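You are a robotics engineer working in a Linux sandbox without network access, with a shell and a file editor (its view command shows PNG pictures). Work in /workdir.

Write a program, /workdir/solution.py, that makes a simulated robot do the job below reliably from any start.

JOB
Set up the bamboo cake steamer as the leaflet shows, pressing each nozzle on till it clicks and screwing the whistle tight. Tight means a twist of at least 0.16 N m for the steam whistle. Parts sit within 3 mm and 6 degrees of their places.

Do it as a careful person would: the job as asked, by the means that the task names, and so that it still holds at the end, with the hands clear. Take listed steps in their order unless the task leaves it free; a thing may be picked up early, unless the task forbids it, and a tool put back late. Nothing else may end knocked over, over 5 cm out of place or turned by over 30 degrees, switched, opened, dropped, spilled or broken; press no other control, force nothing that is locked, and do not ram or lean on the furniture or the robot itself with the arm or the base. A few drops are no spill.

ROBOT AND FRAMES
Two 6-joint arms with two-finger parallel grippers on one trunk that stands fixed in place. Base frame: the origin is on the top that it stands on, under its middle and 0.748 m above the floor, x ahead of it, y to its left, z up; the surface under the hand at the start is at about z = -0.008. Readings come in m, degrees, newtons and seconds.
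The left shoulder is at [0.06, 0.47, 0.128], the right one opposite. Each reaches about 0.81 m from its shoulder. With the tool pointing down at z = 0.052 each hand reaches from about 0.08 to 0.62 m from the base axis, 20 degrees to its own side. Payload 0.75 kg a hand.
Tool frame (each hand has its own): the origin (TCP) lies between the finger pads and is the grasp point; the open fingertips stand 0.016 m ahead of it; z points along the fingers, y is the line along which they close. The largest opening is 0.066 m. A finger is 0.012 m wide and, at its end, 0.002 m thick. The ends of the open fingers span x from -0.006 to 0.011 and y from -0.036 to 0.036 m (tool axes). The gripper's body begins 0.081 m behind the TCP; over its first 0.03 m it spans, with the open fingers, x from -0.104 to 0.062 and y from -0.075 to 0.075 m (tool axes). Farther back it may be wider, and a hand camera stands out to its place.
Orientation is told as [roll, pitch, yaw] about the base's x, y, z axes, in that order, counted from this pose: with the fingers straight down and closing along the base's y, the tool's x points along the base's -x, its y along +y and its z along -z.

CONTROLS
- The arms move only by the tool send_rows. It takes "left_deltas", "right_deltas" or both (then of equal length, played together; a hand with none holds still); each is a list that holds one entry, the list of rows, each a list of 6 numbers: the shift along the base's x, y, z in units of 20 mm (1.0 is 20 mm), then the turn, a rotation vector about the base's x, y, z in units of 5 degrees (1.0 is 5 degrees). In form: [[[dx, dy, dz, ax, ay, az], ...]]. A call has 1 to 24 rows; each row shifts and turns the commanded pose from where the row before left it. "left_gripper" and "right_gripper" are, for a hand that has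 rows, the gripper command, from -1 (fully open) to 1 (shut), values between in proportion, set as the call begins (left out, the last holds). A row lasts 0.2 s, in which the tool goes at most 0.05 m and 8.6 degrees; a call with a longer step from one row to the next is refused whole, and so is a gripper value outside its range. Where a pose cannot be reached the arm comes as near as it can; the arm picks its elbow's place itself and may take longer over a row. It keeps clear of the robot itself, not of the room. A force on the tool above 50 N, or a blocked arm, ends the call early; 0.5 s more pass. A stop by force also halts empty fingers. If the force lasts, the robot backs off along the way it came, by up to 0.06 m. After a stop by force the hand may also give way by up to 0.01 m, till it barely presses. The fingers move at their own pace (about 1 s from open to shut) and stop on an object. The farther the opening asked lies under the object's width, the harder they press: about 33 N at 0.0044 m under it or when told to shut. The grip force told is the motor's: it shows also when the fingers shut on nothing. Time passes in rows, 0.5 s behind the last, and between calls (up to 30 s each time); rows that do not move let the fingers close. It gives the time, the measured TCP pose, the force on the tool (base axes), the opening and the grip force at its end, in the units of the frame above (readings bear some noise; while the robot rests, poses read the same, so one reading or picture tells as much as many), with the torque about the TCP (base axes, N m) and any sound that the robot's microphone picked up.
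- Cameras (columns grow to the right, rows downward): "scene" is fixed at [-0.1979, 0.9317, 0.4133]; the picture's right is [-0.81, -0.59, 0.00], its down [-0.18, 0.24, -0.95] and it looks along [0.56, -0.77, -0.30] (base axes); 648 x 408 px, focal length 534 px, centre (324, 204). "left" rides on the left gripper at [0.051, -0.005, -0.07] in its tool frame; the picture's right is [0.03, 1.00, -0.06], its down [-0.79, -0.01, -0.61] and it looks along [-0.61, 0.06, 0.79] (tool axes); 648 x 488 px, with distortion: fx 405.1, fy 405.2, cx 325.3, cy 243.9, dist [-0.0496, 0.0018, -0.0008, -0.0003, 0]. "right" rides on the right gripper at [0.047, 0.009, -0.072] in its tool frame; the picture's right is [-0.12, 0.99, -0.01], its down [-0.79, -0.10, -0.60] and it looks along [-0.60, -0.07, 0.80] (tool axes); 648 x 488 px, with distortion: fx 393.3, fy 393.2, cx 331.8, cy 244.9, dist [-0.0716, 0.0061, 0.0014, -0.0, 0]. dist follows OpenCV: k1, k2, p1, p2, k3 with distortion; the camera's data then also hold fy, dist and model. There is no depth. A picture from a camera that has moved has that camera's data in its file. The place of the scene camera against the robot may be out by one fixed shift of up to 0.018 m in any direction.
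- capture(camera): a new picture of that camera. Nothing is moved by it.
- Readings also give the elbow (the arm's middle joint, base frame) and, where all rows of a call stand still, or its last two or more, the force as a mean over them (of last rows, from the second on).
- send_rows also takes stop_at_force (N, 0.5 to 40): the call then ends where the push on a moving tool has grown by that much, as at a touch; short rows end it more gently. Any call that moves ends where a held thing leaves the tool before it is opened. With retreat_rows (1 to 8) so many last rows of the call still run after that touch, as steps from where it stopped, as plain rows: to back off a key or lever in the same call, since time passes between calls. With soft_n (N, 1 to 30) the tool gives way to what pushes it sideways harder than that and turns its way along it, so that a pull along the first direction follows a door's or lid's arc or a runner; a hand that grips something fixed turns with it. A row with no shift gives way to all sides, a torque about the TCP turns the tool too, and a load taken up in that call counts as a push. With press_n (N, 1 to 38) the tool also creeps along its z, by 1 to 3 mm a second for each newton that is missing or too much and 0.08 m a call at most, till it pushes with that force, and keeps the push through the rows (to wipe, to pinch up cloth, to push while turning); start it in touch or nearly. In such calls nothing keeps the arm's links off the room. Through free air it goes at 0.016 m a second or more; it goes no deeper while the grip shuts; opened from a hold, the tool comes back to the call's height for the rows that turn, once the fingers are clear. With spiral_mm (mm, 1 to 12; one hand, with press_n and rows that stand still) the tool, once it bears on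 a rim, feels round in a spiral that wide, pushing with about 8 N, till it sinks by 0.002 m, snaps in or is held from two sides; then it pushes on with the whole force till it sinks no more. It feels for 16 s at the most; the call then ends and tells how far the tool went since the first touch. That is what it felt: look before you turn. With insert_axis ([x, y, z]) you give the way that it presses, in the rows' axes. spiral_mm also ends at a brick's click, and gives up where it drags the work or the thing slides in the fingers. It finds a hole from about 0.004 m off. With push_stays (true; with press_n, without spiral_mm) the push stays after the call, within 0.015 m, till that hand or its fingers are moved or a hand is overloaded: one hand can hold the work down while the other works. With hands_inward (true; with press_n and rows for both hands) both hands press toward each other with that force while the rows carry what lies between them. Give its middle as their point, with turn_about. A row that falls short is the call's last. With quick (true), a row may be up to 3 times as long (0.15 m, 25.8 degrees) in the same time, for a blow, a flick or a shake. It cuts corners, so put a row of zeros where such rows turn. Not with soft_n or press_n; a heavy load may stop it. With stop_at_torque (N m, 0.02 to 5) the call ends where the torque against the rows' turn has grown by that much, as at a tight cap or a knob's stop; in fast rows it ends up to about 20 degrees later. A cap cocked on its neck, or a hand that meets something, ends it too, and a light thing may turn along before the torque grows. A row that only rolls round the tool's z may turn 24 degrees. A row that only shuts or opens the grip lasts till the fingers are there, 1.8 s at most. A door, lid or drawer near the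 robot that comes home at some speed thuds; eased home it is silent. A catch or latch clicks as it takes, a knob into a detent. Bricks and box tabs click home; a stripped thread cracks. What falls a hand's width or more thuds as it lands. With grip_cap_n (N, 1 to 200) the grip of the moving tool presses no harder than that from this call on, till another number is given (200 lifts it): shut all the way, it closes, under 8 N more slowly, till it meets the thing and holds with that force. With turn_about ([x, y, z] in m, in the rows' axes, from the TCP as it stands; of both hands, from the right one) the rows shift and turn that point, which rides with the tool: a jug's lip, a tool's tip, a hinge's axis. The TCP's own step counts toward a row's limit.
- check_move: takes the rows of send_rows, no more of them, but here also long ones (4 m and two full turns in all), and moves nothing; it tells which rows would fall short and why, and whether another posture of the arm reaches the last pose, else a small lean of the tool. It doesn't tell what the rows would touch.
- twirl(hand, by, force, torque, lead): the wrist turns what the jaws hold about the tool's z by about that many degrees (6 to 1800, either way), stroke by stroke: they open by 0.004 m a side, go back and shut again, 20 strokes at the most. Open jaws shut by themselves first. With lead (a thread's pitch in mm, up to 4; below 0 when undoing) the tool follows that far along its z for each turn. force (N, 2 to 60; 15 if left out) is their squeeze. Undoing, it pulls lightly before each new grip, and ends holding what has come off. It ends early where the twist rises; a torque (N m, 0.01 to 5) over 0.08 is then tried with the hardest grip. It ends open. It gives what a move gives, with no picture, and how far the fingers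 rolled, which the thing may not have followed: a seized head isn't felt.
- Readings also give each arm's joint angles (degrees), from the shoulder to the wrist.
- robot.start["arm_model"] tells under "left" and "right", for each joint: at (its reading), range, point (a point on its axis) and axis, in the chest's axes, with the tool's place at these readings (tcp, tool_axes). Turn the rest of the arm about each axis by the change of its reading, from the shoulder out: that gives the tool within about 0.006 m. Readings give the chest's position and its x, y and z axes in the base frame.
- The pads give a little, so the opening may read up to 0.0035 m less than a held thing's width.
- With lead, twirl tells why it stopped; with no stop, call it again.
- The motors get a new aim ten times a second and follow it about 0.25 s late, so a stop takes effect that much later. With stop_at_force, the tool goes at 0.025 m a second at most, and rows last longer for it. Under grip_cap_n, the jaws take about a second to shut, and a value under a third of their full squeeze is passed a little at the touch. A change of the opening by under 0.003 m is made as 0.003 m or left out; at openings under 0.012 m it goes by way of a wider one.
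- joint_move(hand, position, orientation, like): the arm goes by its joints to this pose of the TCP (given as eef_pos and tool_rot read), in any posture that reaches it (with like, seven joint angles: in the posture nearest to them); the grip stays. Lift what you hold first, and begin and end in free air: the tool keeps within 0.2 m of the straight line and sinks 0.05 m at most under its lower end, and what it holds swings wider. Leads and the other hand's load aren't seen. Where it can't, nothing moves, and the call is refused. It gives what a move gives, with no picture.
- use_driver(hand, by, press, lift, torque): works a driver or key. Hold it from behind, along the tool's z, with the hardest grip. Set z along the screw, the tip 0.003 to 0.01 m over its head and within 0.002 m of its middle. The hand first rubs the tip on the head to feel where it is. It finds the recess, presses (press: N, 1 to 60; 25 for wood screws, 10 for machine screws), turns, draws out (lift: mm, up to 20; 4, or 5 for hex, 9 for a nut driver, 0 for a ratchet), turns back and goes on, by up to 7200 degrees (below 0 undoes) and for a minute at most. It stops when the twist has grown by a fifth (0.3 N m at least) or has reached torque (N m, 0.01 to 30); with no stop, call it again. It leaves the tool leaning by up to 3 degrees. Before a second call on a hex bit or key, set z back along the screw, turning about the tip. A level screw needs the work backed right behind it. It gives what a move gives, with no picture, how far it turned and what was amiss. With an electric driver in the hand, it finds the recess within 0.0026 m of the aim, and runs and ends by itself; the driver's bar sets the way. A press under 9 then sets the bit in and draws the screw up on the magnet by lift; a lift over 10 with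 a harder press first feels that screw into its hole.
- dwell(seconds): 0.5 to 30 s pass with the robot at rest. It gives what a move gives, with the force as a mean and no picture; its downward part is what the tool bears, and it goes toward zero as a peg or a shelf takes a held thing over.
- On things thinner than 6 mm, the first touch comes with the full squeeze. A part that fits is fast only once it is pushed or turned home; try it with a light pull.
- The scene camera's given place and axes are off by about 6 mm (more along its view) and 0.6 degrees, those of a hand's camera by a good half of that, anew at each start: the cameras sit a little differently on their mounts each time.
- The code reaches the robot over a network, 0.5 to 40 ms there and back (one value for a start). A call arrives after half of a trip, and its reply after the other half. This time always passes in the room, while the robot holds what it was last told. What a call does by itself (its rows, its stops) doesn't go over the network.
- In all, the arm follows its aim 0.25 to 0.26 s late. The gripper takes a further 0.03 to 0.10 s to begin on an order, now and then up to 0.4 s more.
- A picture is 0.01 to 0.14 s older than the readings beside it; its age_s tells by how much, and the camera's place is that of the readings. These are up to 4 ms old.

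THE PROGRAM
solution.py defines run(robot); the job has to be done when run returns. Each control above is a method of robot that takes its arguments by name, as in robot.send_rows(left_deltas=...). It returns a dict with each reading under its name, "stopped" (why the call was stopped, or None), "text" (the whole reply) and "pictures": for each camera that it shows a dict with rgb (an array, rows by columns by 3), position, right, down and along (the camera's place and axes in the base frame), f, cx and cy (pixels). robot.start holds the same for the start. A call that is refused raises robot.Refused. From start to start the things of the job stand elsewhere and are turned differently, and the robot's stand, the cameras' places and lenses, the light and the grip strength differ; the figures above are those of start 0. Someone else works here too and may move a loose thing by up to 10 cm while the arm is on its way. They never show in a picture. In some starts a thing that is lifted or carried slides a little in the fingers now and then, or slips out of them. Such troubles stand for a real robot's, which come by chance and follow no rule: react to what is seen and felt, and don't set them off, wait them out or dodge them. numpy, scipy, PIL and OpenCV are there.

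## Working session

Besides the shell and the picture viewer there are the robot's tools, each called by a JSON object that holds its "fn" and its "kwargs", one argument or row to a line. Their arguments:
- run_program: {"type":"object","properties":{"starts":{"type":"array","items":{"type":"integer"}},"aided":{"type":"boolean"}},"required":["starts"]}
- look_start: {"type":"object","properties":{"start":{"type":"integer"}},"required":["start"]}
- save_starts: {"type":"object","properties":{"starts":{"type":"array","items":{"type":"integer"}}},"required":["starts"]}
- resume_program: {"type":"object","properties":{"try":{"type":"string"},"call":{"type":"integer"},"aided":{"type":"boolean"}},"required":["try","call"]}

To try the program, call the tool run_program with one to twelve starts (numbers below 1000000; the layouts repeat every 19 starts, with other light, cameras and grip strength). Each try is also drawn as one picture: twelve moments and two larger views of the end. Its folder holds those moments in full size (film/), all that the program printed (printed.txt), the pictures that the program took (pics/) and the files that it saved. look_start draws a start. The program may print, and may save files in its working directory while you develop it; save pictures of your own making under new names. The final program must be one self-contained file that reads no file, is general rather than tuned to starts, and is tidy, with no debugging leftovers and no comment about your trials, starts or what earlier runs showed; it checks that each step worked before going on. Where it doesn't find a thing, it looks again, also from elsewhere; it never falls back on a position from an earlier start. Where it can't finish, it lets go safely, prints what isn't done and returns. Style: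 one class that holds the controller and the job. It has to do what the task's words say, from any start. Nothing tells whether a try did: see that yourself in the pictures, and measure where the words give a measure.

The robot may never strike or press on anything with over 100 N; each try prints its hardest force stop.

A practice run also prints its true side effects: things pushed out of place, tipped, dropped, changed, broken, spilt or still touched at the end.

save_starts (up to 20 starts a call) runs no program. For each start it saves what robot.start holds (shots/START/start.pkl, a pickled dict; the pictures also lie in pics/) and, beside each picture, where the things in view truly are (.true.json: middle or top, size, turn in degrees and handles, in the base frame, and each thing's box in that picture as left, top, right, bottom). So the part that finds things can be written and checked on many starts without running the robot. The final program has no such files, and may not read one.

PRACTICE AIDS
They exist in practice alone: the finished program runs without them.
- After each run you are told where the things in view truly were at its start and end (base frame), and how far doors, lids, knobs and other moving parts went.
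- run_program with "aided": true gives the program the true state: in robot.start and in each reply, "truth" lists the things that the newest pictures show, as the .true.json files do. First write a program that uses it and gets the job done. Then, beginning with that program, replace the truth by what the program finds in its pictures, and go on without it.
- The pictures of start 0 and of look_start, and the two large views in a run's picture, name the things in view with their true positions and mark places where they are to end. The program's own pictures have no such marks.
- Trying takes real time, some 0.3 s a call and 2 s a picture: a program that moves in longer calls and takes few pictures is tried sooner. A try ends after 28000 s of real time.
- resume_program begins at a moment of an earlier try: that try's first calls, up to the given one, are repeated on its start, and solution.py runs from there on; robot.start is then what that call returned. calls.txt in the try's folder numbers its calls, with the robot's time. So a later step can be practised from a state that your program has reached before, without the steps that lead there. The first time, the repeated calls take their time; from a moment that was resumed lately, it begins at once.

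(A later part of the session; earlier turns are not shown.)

View /workdir/my/z.png

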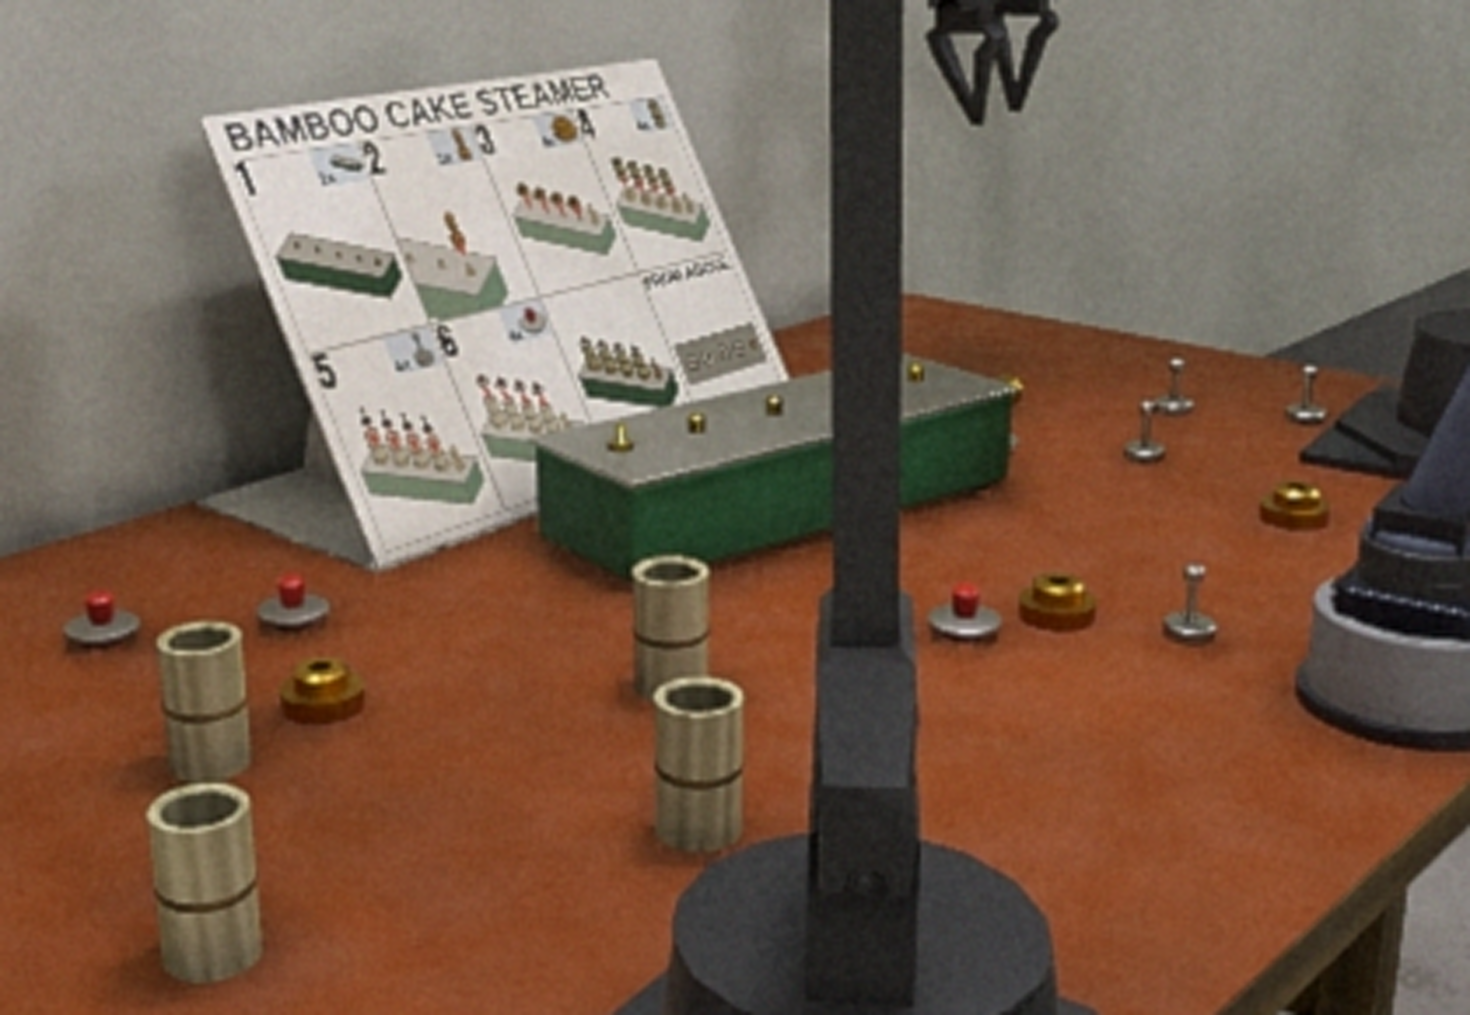

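View /workdir/my/scenes0.png

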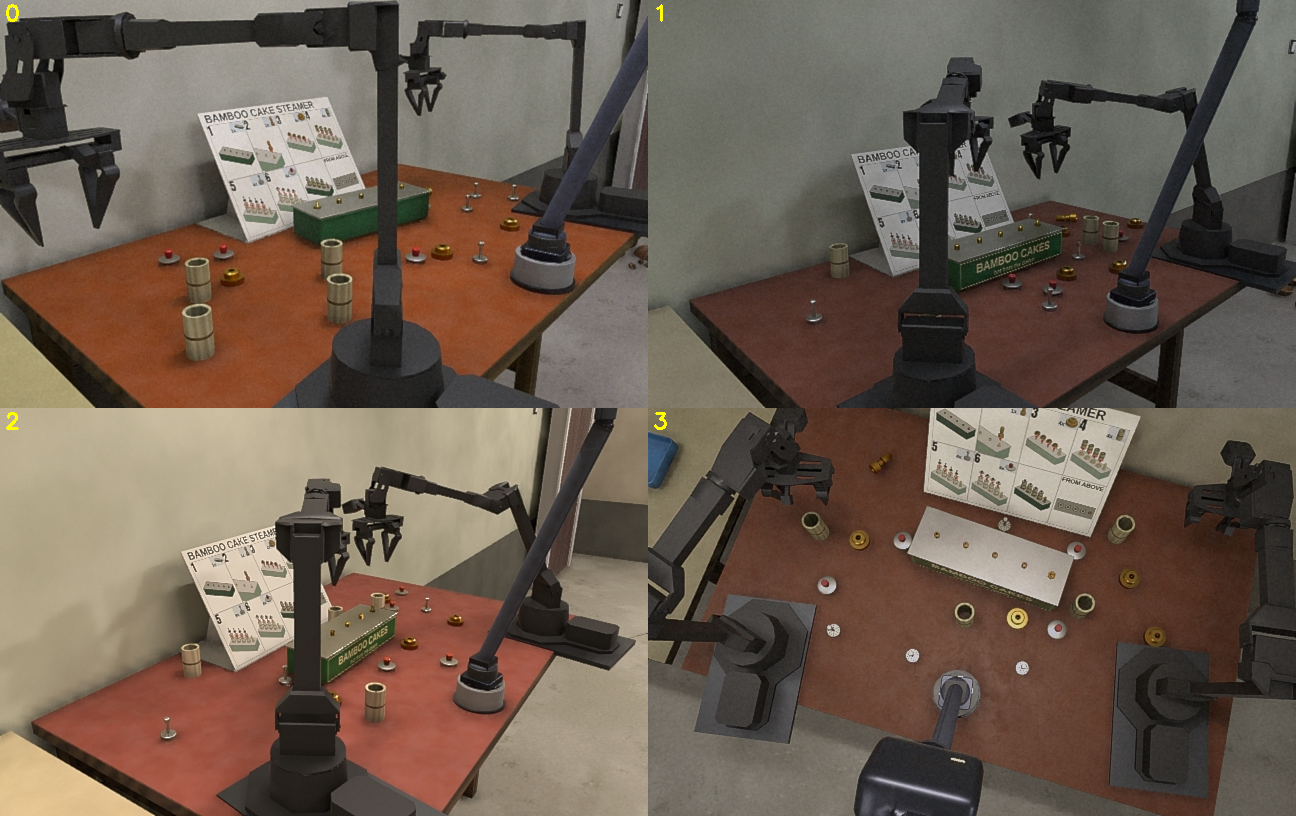

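View /workdir/my/scenes4.png

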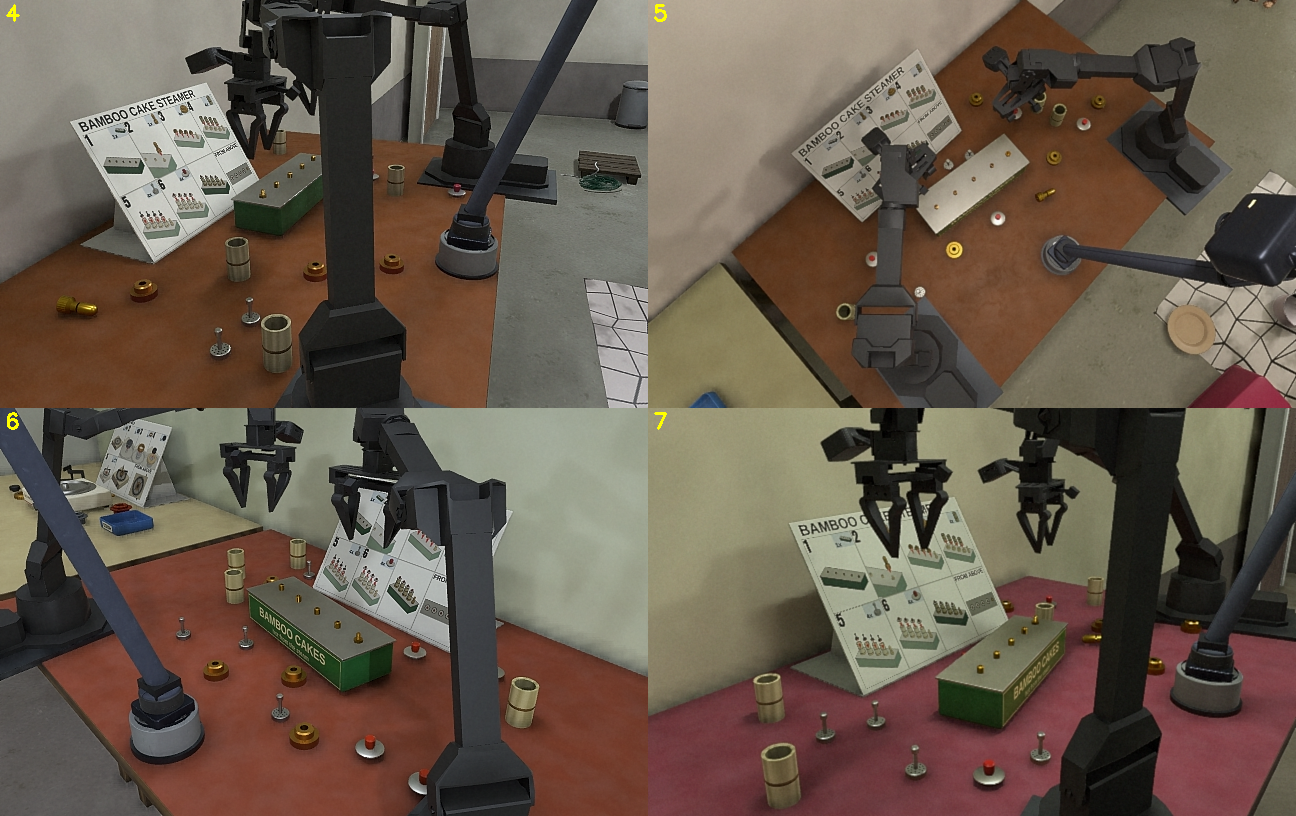

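View /workdir/my/scenes8.png

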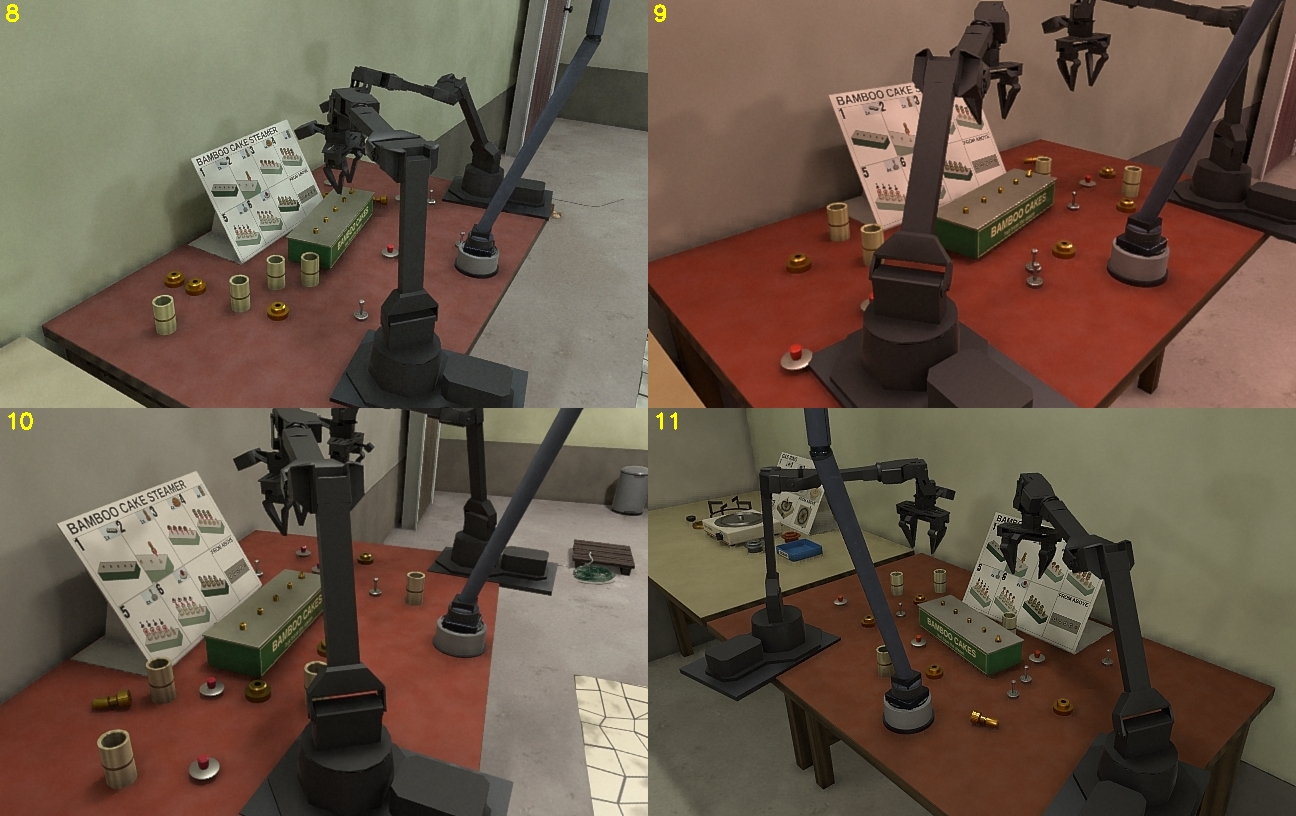

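View /workdir/my/scenes12.png

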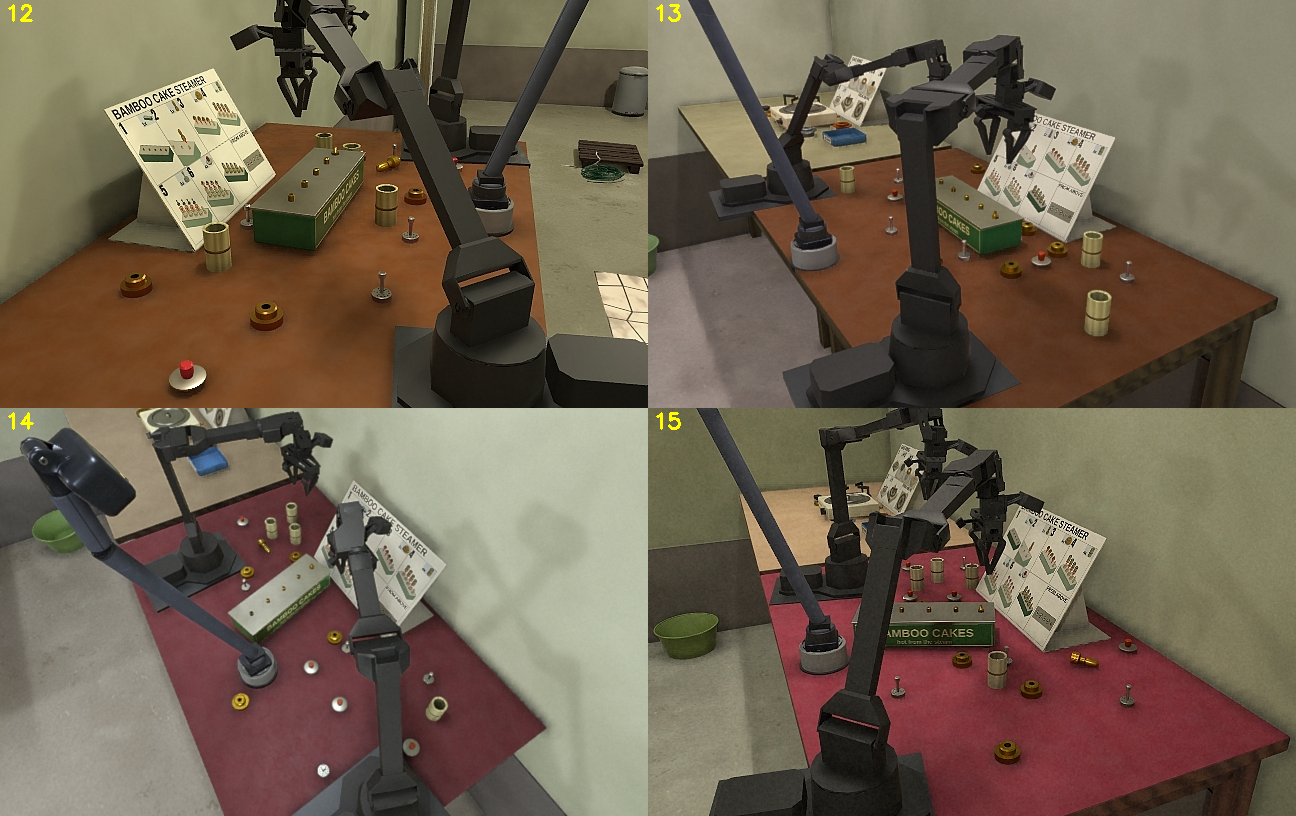

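View /workdir/my/scenes16.png

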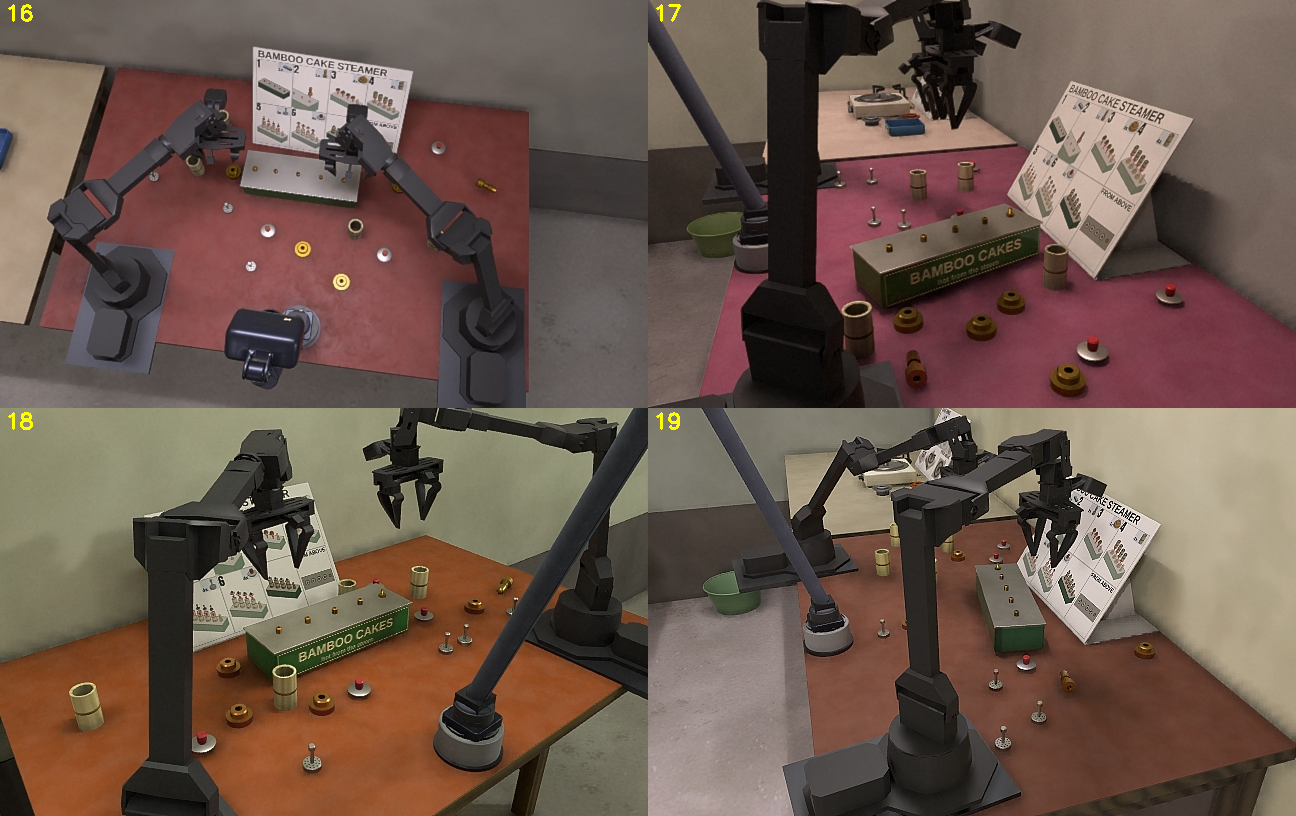

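```bash
cd /workdir; cat > my/tab.py <<'E'
import json,pickle,numpy as np,cv2
tiles=[]
for i in range(20):
    t=json.load(open(f'shots/{i}/pics/000_scene.true.json'))['things']
    d=pickle.load(open(f'shots/{i}/start.pkl','rb'))
    names={}
    for x in t: names.setdefault(x['name'],[]).append(x)
    print(i,d['left_eef_pos'],d['right_eef_pos'])
    s=''
    for n,l in names.items():
        if n in('cake boiler','steam whistle'): print('   ',n,l[0]['centre'],l[0]['size'],l[0]['yaw'],l[0]['tilt'],l[0]['foot_top_z'])
        else: s+=f" {n[-8:]}x{len(l)} {[round(v*1000) for v in l[0]['size'][1:]]} t{max(x['tilt'] for x in l)}"
    print('   ',s)
    im=np.full((240,400,3),255,np.uint8)
    P=lambda x,y:(int(200-y*300),int(230-x*300))
    for x in t:
        c=x['centre']
        if x['name']=='cake boiler':
            a=np.radians(x['yaw']);u=np.array([np.cos(a),np.sin(a)]);v=np.array([-u[1],u[0]])
            pts=[P(*(np.array(c[:2])+u*x['size'][0]/2*p+v*x['size'][1]/2*q)) for p,q in[(1,1),(1,-1),(-1,-1),(-1,1)]]
            cv2.polylines(im,[np.array(pts)],True,(0,128,0),1)
            cv2.circle(im,P(*(np.array(c[:2])+u*0.13)),3,(0,0,0),-1)
        else:
            col={'bamboo tube':(0,160,0),'tube strainer':(255,0,0),'tube lid':(0,0,255),'steam nozzle':(0,160,220),'steam whistle':(0,0,0)}.get(x['name'],(200,0,200))
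            cv2.circle(im,P(*c[:2]),6,col,-1)
    for y in(.47,-.47):
        cv2.circle(im,P(.06,y),3,(0,0,0),1);cv2.circle(im,P(.06,y),int(.58*300),(180,180,180),1)
    cv2.putText(im,str(i),(5,20),0,0.6,(0,0,0),1);cv2.rectangle(im,(0,0),(399,239),(0,0,0),1)
    tiles.append(im)
cv2.imwrite('my/lay.png',np.vstack([np.hstack(tiles[k:k+4]) for k in range(0,20,4)]))
E
python3 my/tab.py
```

```text
0 [0.3788, 0.6464, 0.2202] [0.417, -0.3589, 0.2364]
    cake boiler [0.419, -0.066, 0.036] [0.328, 0.114, 0.088] 72.0 0 [-0.008, 0.08]
     boo tubex4 [39, 67] t0 strainerx4 [28, 42] t0 tube lidx4 [41, 28] t0 m nozzlex3 [44, 23] t0
1 [0.313, 0.1678, 0.2958] [0.327, -0.1349, 0.2421]
    cake boiler [0.395, -0.026, 0.044] [0.367, 0.127, 0.098] -93.0 0 [-0.005, 0.093]
     boo tubex4 [44, 75] t0 strainerx4 [32, 47] t0 tube lidx4 [46, 31] t0 m nozzlex3 [49, 26] t0
2 [0.3088, 0.1746, 0.2416] [0.3468, -0.0742, 0.2392]
    cake boiler [0.368, 0.019, 0.042] [0.344, 0.119, 0.092] -82.0 0 [-0.004, 0.088]
     boo tubex4 [41, 70] t0 strainerx4 [30, 45] t0 tube lidx4 [43, 29] t0 m nozzlex3 [46, 24] t0
3 [0.3225, 0.3256, 0.2654] [0.3951, -0.4697, 0.2042]
    cake boiler [0.321, -0.04, 0.041] [0.366, 0.127, 0.098] -103.0 0 [-0.008, 0.09]
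     boo tubex4 [44, 74] t0 strainerx4 [31, 47] t0 tube lidx4 [46, 31] t0 m nozzlex3 [49, 26] t0
4 [0.3094, 0.1735, 0.2391] [0.3333, -0.1197, 0.2379]
    cake boiler [0.404, -0.13, 0.039] [0.324, 0.112, 0.087] 88.0 0 [-0.005, 0.082]
    steam whistle [0.536, 0.369, 0.007] [0.026, 0.026, 0.059] -169.0 96 [-0.01, 0.023]
     boo tubex4 [39, 66] t0 tube lidx4 [41, 27] t0 strainerx3 [28, 42] t0 m nozzlex3 [43, 23] t0
5 [0.3554, 0.2216, 0.2441] [0.3337, -0.1177, 0.2432]
    cake boiler [0.316, 0.061, 0.045] [0.337, 0.117, 0.09] -93.0 0 [0.0, 0.09]
     boo tubex4 [40, 69] t0 strainerx4 [29, 44] t0 tube lidx4 [42, 28] t0 m nozzlex3 [45, 24] t0
6 [0.331, 0.128, 0.2666] [0.3386, -0.1052, 0.257]
    cake boiler [0.361, 0.022, 0.036] [0.342, 0.118, 0.091] -104.0 0 [-0.01, 0.082]
     boo tubex4 [41, 70] t0 strainerx4 [29, 44] t0 tube lidx4 [43, 29] t0 m nozzlex3 [46, 24] t0
7 [0.3597, 0.3132, 0.2859] [0.2898, -0.0087, 0.2317]
    cake boiler [0.316, 0.076, 0.035] [0.323, 0.112, 0.086] -90.0 0 [-0.008, 0.078]
     boo tubex4 [38, 66] t0 strainerx4 [28, 42] t0 tube lidx3 [40, 27] t0 m nozzlex4 [43, 23] t0
8 [0.3102, 0.1712, 0.2383] [0.3485, -0.0632, 0.2369]
    cake boiler [0.394, 0.003, 0.039] [0.354, 0.123, 0.095] -89.0 0 [-0.009, 0.086]
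    steam whistle [0.354, -0.258, 0.004] [0.029, 0.029, 0.065] 7.0 96 [-0.014, 0.022]
     boo tubex4 [42, 72] t0 strainerx3 [30, 46] t0 tube lidx2 [44, 30] t0 m nozzlex3 [47, 25] t0 leafletx1 [188, 259] t0
9 [0.3498, 0.0576, 0.2332] [0.3001, -0.1876, 0.2837]
    cake boiler [0.315, 0.056, 0.036] [0.342, 0.118, 0.092] -76.0 0 [-0.01, 0.082]
     boo tubex4 [41, 70] t0 strainerx4 [29, 44] t0 tube lidx4 [43, 29] t0 m nozzlex3 [46, 24] t0
10 [0.339, 0.1044, 0.2425] [0.3245, -0.1425, 0.2779]
    cake boiler [0.37, 0.128, 0.045] [0.351, 0.121, 0.094] -87.0 0 [-0.002, 0.091]
     boo tubex4 [42, 71] t0 strainerx4 [30, 45] t0 tube lidx4 [44, 30] t0 m nozzlex3 [47, 24] t0
11 [0.3541, 0.2235, 0.2342] [0.3459, -0.0765, 0.2329]
    cake boiler [0.331, 0.066, 0.035] [0.322, 0.111, 0.086] -112.0 0 [-0.008, 0.078]
     boo tubex4 [38, 65] t0 strainerx4 [28, 42] t0 tube lidx3 [40, 27] t0 m nozzlex4 [43, 22] t0
12 [0.3512, 0.0492, 0.2407] [0.3138, -0.277, 0.2804]
    cake boiler [0.342, -0.024, 0.043] [0.361, 0.125, 0.096] -100.0 0 [-0.005, 0.091]
     boo tubex4 [43, 73] t0 strainerx4 [31, 47] t0 tube lidx4 [45, 30] t0 m nozzlex3 [48, 25] t0
13 [0.3469, 0.0773, 0.2436] [0.3159, -0.2743, 0.2835]
    cake boiler [0.389, -0.004, 0.047] [0.351, 0.121, 0.094] -89.0 0 [0.0, 0.094]
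     boo tubex4 [42, 71] t0 strainerx4 [30, 45] t0 tube lidx3 [44, 30] t0 m nozzlex4 [47, 24] t0
14 [0.3992, 0.3543, 0.2349] [0.2887, -0.0246, 0.233]
    cake boiler [0.184, 0.156, 0.034] [0.33, 0.114, 0.088] 11.0 0 [-0.01, 0.078]
     boo tubex4 [39, 67] t0 strainerx4 [28, 43] t0 tube lidx4 [41, 28] t0 m nozzlex3 [44, 23] t0
15 [0.2781, 0.2193, 0.3073] [0.3424, -0.0914, 0.2399]
    cake boiler [0.238, 0.068, 0.041] [0.329, 0.114, 0.088] -12.0 0 [-0.003, 0.085]
     boo tubex4 [39, 67] t0 strainerx4 [28, 43] t0 tube lidx4 [41, 28] t0 m nozzlex3 [44, 23] t0
16 [0.3506, 0.2295, 0.2417] [0.3442, -0.0855, 0.2398]
    cake boiler [0.398, 0.043, 0.041] [0.318, 0.11, 0.085] 88.0 0 [-0.002, 0.084]
     boo tubex4 [38, 65] t0 strainerx4 [27, 41] t0 tube lidx3 [40, 27] t0 m nozzlex4 [43, 22] t0
17 [0.3418, 0.0921, 0.2397] [0.3223, -0.1472, 0.2733]
    cake boiler [0.315, -0.144, 0.04] [0.325, 0.112, 0.087] 17.0 0 [-0.003, 0.083]
     boo tubex4 [39, 66] t0 strainerx4 [28, 42] t0 tube lidx4 [41, 27] t0 m nozzlex3 [43, 23] t0
18 [0.334, 0.119, 0.2382] [0.3127, -0.1665, 0.2677]
    cake boiler [0.382, -0.032, 0.041] [0.348, 0.12, 0.093] -93.0 0 [-0.005, 0.088]
     boo tubex4 [41, 71] t0 strainerx4 [30, 45] t0 tube lidx4 [43, 29] t0 m nozzlex3 [46, 24] t0
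19 [0.3524, 0.043, 0.2354] [0.3625, -0.3018, 0.2597]
    cake boiler [0.419, -0.066, 0.036] [0.328, 0.114, 0.088] 72.0 0 [-0.008, 0.08]
    steam whistle [0.394, -0.362, 0.003] [0.027, 0.027, 0.06] 67.0 96 [-0.013, 0.02]
     boo tubex4 [39, 67] t0 strainerx4 [28, 42] t0 tube lidx3 [41, 28] t0 m nozzlex3 [44, 23] t0
```

View /workdir/my/lay.png

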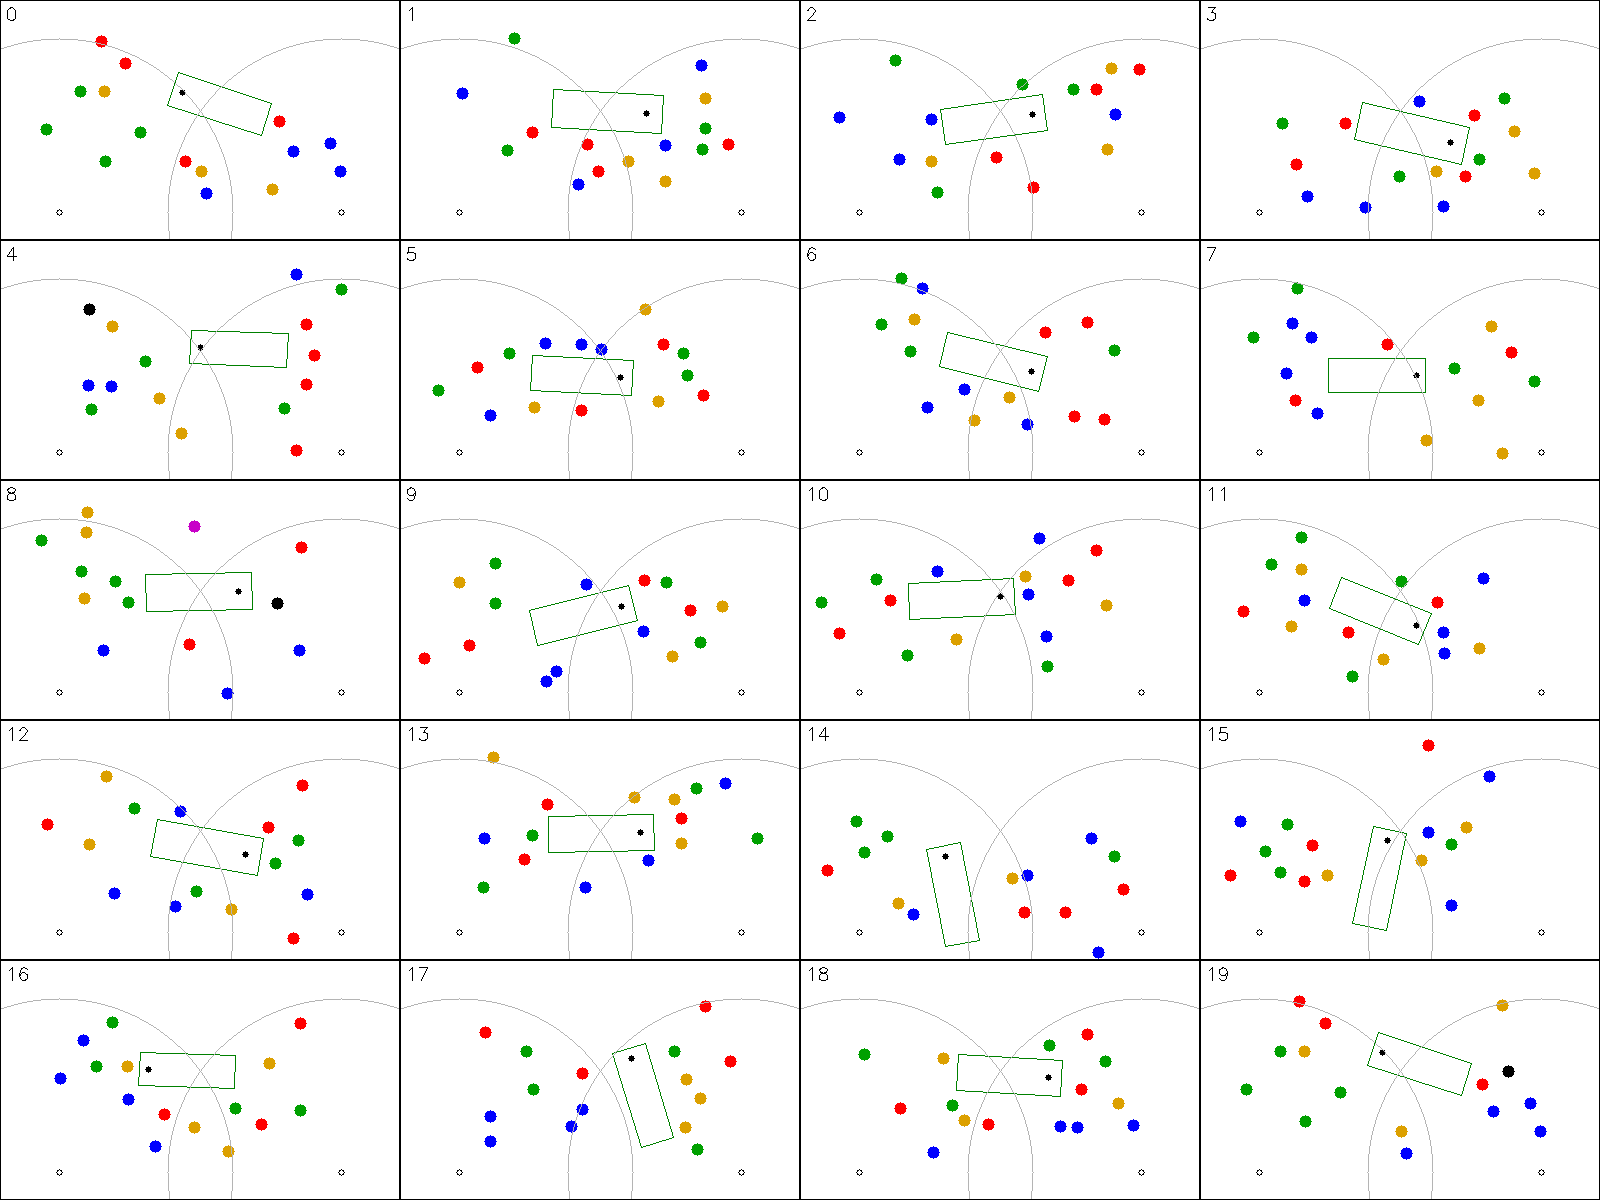

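{"fn": "look_start", "kwargs": {
  "start": 3
}}

```text
time_s: 0.0
left_eef_pos: [0.3225, 0.3256, 0.2654]
left_tool_rot: [0.2, 0.6, 0.0]
left_contact_force: [0.9, -0.5, -0.1]
left_torque: [0.01, 0.0, 0.0]
left_gripper_width: 0.066
left_finger_force: 0.1
left_joint angles: [28.7, -10.6, 0.0, 94.6, 0.1, 96.6, 28.7]
left_elbow: [0.063, 0.4681, 0.434]
right_eef_pos: [0.3951, -0.4697, 0.2042]
right_tool_rot: [-0.2, 0.6, 0.0]
right_contact_force: [-0.1, -0.6, -0.1]
right_torque: [0.02, -0.04, 0.03]
right_gripper_width: 0.066
right_finger_force: 0.1
right_joint angles: [0.1, -4.0, 0.0, 99.2, -0.2, 85.3, 0.1]
right_elbow: [0.0988, -0.47, 0.431]
chest position: [-0.0002, -0.0001, 0.128]
chest axes: [[1.0, 0.0, 0.0], [0.0, 1.0, 0.0], [0.0, 0.0, 1.0]]
pictures: runs/002_start3/pics/000_scene.png, runs/002_start3/pics/000_right.png, runs/002_start3/pics/000_left.png
```

View /workdir/my/z.png

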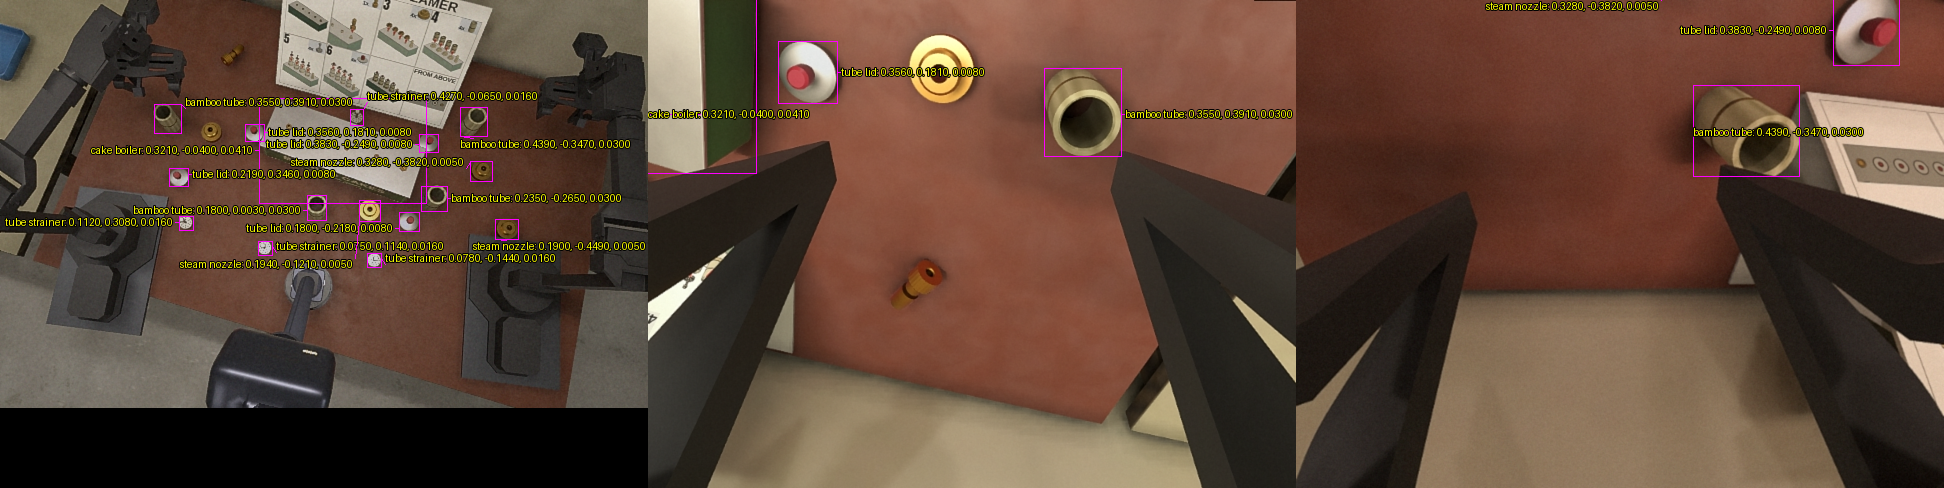

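```bash
cd /workdir; cat > solution.py <<'E'
import numpy as np, pickle, time
from scipy.spatial.transform import Rotation as Rot
R0=np.diag([-1.,1,-1])
def rot(rpy): return Rot.from_euler('xyz',rpy,degrees=True).as_matrix()@R0
def rpy(R): return Rot.from_matrix(R@R0).as_euler('xyz',degrees=True)
def run(robot):
    log=[]; S={'r':robot.start}
    def call(n,**k):
        t=time.time()
        try: r=getattr(robot,n)(**k)
        except robot.Refused as e:
            print(n,'REFUSED',e); return None
        log.append((n,k,r))
        if 'left_eef_pos' in r: S['r']=r
        print(len(log),n,'%.2fs'%(time.time()-t),r.get('time_s'),r.get('stopped'),list(r.get('pictures',{})),r.get('left_eef_pos'),r.get('left_tool_rot'),r.get('left_contact_force'),r.get('left_joint angles'))
        return r
    def go(h,p,R,**k):
        r=S['r'];p0=np.array(r[h+'_eef_pos']);Ra=rot(r[h+'_tool_rot'])
        d=np.array(p)-p0;w=Rot.from_matrix(R@Ra.T).as_rotvec(degrees=True)
        n=int(max(np.linalg.norm(d)/.04,np.linalg.norm(w)/8))+1
        print('go',p,rpy(R))
        return call('send_rows',**{h+'_deltas':[[list(np.r_[d/.02,w/5]/n)]*n]},**k)
    print([a for a in dir(robot) if not a.startswith('_')])
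    print(robot.start.keys()); print(len(robot.start['truth']))
    r=call('send_rows',left_deltas=[[[0]*6]]); print(r['text'],r.keys())
    r=call('capture',camera='left'); print(r['text'],r.keys())
    r=call('check_move',left_deltas=[[[10,0,0,0,0,0],[10,0,0,0,0,0]]]); print(r['text'],r.keys())
    for i in range(3): call('send_rows',left_deltas=[[[0,0,0,0,0,0]]])
    for ax in (0,1,2):
      for s in (1,-1):
        for i in range(6):
            row=[0]*6;row[ax]=s*.05
            call('send_rows',left_deltas=[[row]])
    go('left',[.33,.12,.25],rot([0,-15,-25])); call('capture',camera='left')
    go('left',[.40,.02,.19],rot([0,-25,-25])); call('capture',camera='left');call('capture',camera='scene')
    go('left',[.30,.12,.16],rot([0,0,-60])); call('capture',camera='left')
    go('left',[.33,.11,.135],rot([0,0,-80])); call('capture',camera='left')
    go('left',[.33,.28,.16],rot([0,0,-30])); call('capture',camera='left')
    go('left',[.33,.28,.07],rot([0,0,-30])); call('capture',camera='left');call('capture',camera='scene')
    go('left',[.33,.28,.13],rot([0,0,0]))
    go('left',[.385,.39,.11],rot([0,0,0])); call('capture',camera='left')
    go('left',[.50,.28,.11],rot([0,0,-20])); call('capture',camera='left')
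    go('left',[.50,.28,.06],rot([0,0,40])); call('capture',camera='left')
    for g in (-.5,0,.5,.8,1):
        r=call('send_rows',left_deltas=[[[0]*6]],left_gripper=g); print(g,r['left_gripper_width'],r['left_finger_force']); call('capture',camera='left')
    go('left',[.4,.28,.2],rot([0,0,0]),left_gripper=-1)
    r=call('joint_move',hand='right',position=[.27,-.20,.14],orientation=[0,0,60]); print(r['text']); call('capture',camera='right')
    r=call('joint_move',hand='right',position=[.08,-.17,.14],orientation=[0,0,90]); call('capture',camera='right')
    go('right',[.08,-.15,.07],rot([0,0,90])); call('capture',camera='right')
    pickle.dump(log,open('log.pkl','wb'))
E
```

```text
(no output)
```

{"fn": "run_program", "kwargs": {
  "starts": [3],
  "aided": true
}}

```text
start 3: the program ran to its end; ended at 54 s after 80 calls; force stops 0; side effects: none; picture: runs/003_start3/film.png
truly, at the start (base frame, m): cake boiler middle [0.321, -0.04, 0.041], turned -103.0 degrees; bamboo tube middle [0.355, 0.391, 0.03], turned 86.0 degrees; tube strainer middle [0.078, -0.144, 0.016], turned -151.0 degrees; tube lid middle [0.356, 0.181, 0.008], turned -24.0 degrees; bamboo tube middle [0.18, 0.003, 0.03], turned -133.0 degrees; tube strainer middle [0.112, 0.308, 0.016], turned -50.0 degrees; tube lid middle [0.18, -0.218, 0.008], turned -91.0 degrees; bamboo tube middle [0.439, -0.347, 0.03], turned 34.0 degrees; tube strainer middle [0.075, 0.114, 0.016], turned 49.0 degrees; tube lid middle [0.383, -0.249, 0.008], turned -170.0 degrees; bamboo tube middle [0.235, -0.265, 0.03], turned 35.0 degrees; tube strainer middle [0.427, -0.065, 0.016], turned 122.0 degrees; tube lid middle [0.219, 0.346, 0.008], turned 170.0 degrees; steam nozzle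 middle [0.328, -0.382, 0.005], turned -37.0 degrees; steam nozzle middle [0.19, -0.449, 0.005], turned 94.0 degrees; steam nozzle middle [0.194, -0.121, 0.005], turned -88.0 degrees
truly, at the end (base frame, m): cake boiler middle [0.321, -0.04, 0.041], turned -103.0 degrees; bamboo tube middle [0.355, 0.391, 0.03], turned 86.0 degrees; tube strainer middle [0.078, -0.144, 0.016], turned -151.0 degrees; tube lid middle [0.356, 0.181, 0.008], turned -24.0 degrees; bamboo tube middle [0.18, 0.003, 0.03], turned -133.0 degrees; tube strainer middle [0.112, 0.308, 0.016], turned -50.0 degrees; tube lid middle [0.18, -0.218, 0.008], turned -91.0 degrees; bamboo tube middle [0.439, -0.347, 0.03], turned 34.0 degrees; tube strainer middle [0.075, 0.114, 0.016], turned 49.0 degrees; tube lid middle [0.383, -0.249, 0.008], turned -170.0 degrees; bamboo tube middle [0.235, -0.265, 0.03], turned 35.0 degrees; tube strainer middle [0.427, -0.065, 0.016], turned 122.0 degrees; tube lid middle [0.219, 0.346, 0.008], turned 170.0 degrees; steam nozzle middle [0.328, -0.382, 0.005], turned -37.0 degrees; steam nozzle middle [0.19, -0.449, 0.005], turned 94.0 degrees; steam nozzle middle [0.194, -0.121, 0.005], turned -88.0 degrees
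one ['left'] None None None None
64 send_rows 0.55s 44.9 None [] [0.504, 0.2773, 0.0653] [0.5, -0.8, 39.5] [0.6, 0.2, 1.4] [23.8, 29.5, 0.0, 78.9, -0.9, 71.7, 63.6]
-0.5 0.0499 0.0
65 capture 0.60s None None ['left'] None None None None
66 send_rows 0.61s 45.8 None [] [0.5038, 0.2773, 0.0643] [0.4, -0.8, 39.5] [1.1, 0.2, 2.2] [23.8, 29.5, 0.0, 79.1, -0.9, 71.4, 63.6]
0 0.033 0.0
67 capture 0.63s None None ['left'] None None None None
68 send_rows 0.58s 46.8 None [] [0.5035, 0.2773, 0.0638] [0.5, -0.6, 39.6] [-2.3, 1.2, 1.2] [23.8, 29.6, 0.0, 79.1, -0.8, 71.5, 63.6]
0.5 0.0161 0.1
69 capture 0.55s None None ['left'] None None None None
70 send_rows 0.61s 47.7 None [] [0.5034, 0.2772, 0.0638] [0.5, -0.6, 39.6] [-0.5, 1.0, 0.0] [23.8, 29.6, 0.0, 79.1, -0.8, 71.5, 63.6]
0.8 0.006 0.0
71 capture 0.56s None None ['left'] None None None None
72 send_rows 0.61s 48.6 None [] [0.5034, 0.2771, 0.0638] [0.5, -0.6, 39.6] [0.8, -0.8, 1.6] [23.8, 29.6, 0.0, 79.1, -0.7, 71.5, 63.6]
1 0.0 24.1
73 capture 0.63s None None ['left'] None None None None
go [0.4, 0.28, 0.2] [0. 0. 0.]
74 send_rows 1.07s 50.2 None [] [0.4026, 0.28, 0.1885] [0.3, 1.2, 0.6] [3.7, -1.0, 1.0] [28.9, 7.4, 0.0, 88.3, 0.3, 85.6, 29.4]
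75 joint_move 1.34s 51.9 None [] [0.4014, 0.28, 0.1892] [0.4, 1.3, 0.5] [4.3, -2.2, 0.1] [28.9, 7.3, 0.0, 88.4, 0.3, 85.8, 29.3]
time_s: 51.9
left_eef_pos: [0.4014, 0.28, 0.1892]
left_tool_rot: [0.4, 1.3, 0.5]
left_contact_force: [4.3, -2.2, 0.1]
left_torque: [-0.04, -0.14, 0.01]
left_gripper_width: 0.0658
left_finger_force: 0.0
left_joint angles: [28.9, 7.3, 0.0, 88.4, 0.3, 85.8, 29.3]
left_elbow: [0.1449, 0.423, 0.4178]
right_eef_pos: [0.2707, -0.2012, 0.1404]
right_tool_rot: [0.1, 0.3, 59.5]
right_contact_force: [0.9, 0.8, 2.0]
right_torque: [-0.08, 0.1, 0.02]
right_gripper_width: 0.066
right_finger_force: 0.1
right_joint angles: [51.9, -0.7, 0.0, 107.8, 0.0, 73.3, -7.7]
right_elbow: [0.0949, -0.4259, 0.4291]
chest position: [-0.0002, -0.0001, 0.128]
chest axes: [[1.0, 0.0, 0.0], [0.0, 1.0, 0.0], [0.0, 0.0, 1.0]]
76 capture 0.59s None None ['right'] None None None None
77 joint_move 0.92s 53.3 None [] [0.4014, 0.28, 0.1892] [0.4, 1.3, 0.5] [5.2, -2.0, 0.6] [28.9, 7.3, 0.0, 88.4, 0.3, 85.8, 29.3]
78 capture 0.61s None None ['right'] None None None None
go [0.08, -0.15, 0.07] [ 0.  0. 90.]
79 send_rows 0.67s 54.3 None [] [0.4014, 0.28, 0.1892] [0.4, 1.3, 0.5] [3.8, -2.3, 0.0] [28.9, 7.3, 0.0, 88.4, 0.3, 85.8, 29.3]
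80 capture 0.60s None None ['right'] None None None None
```

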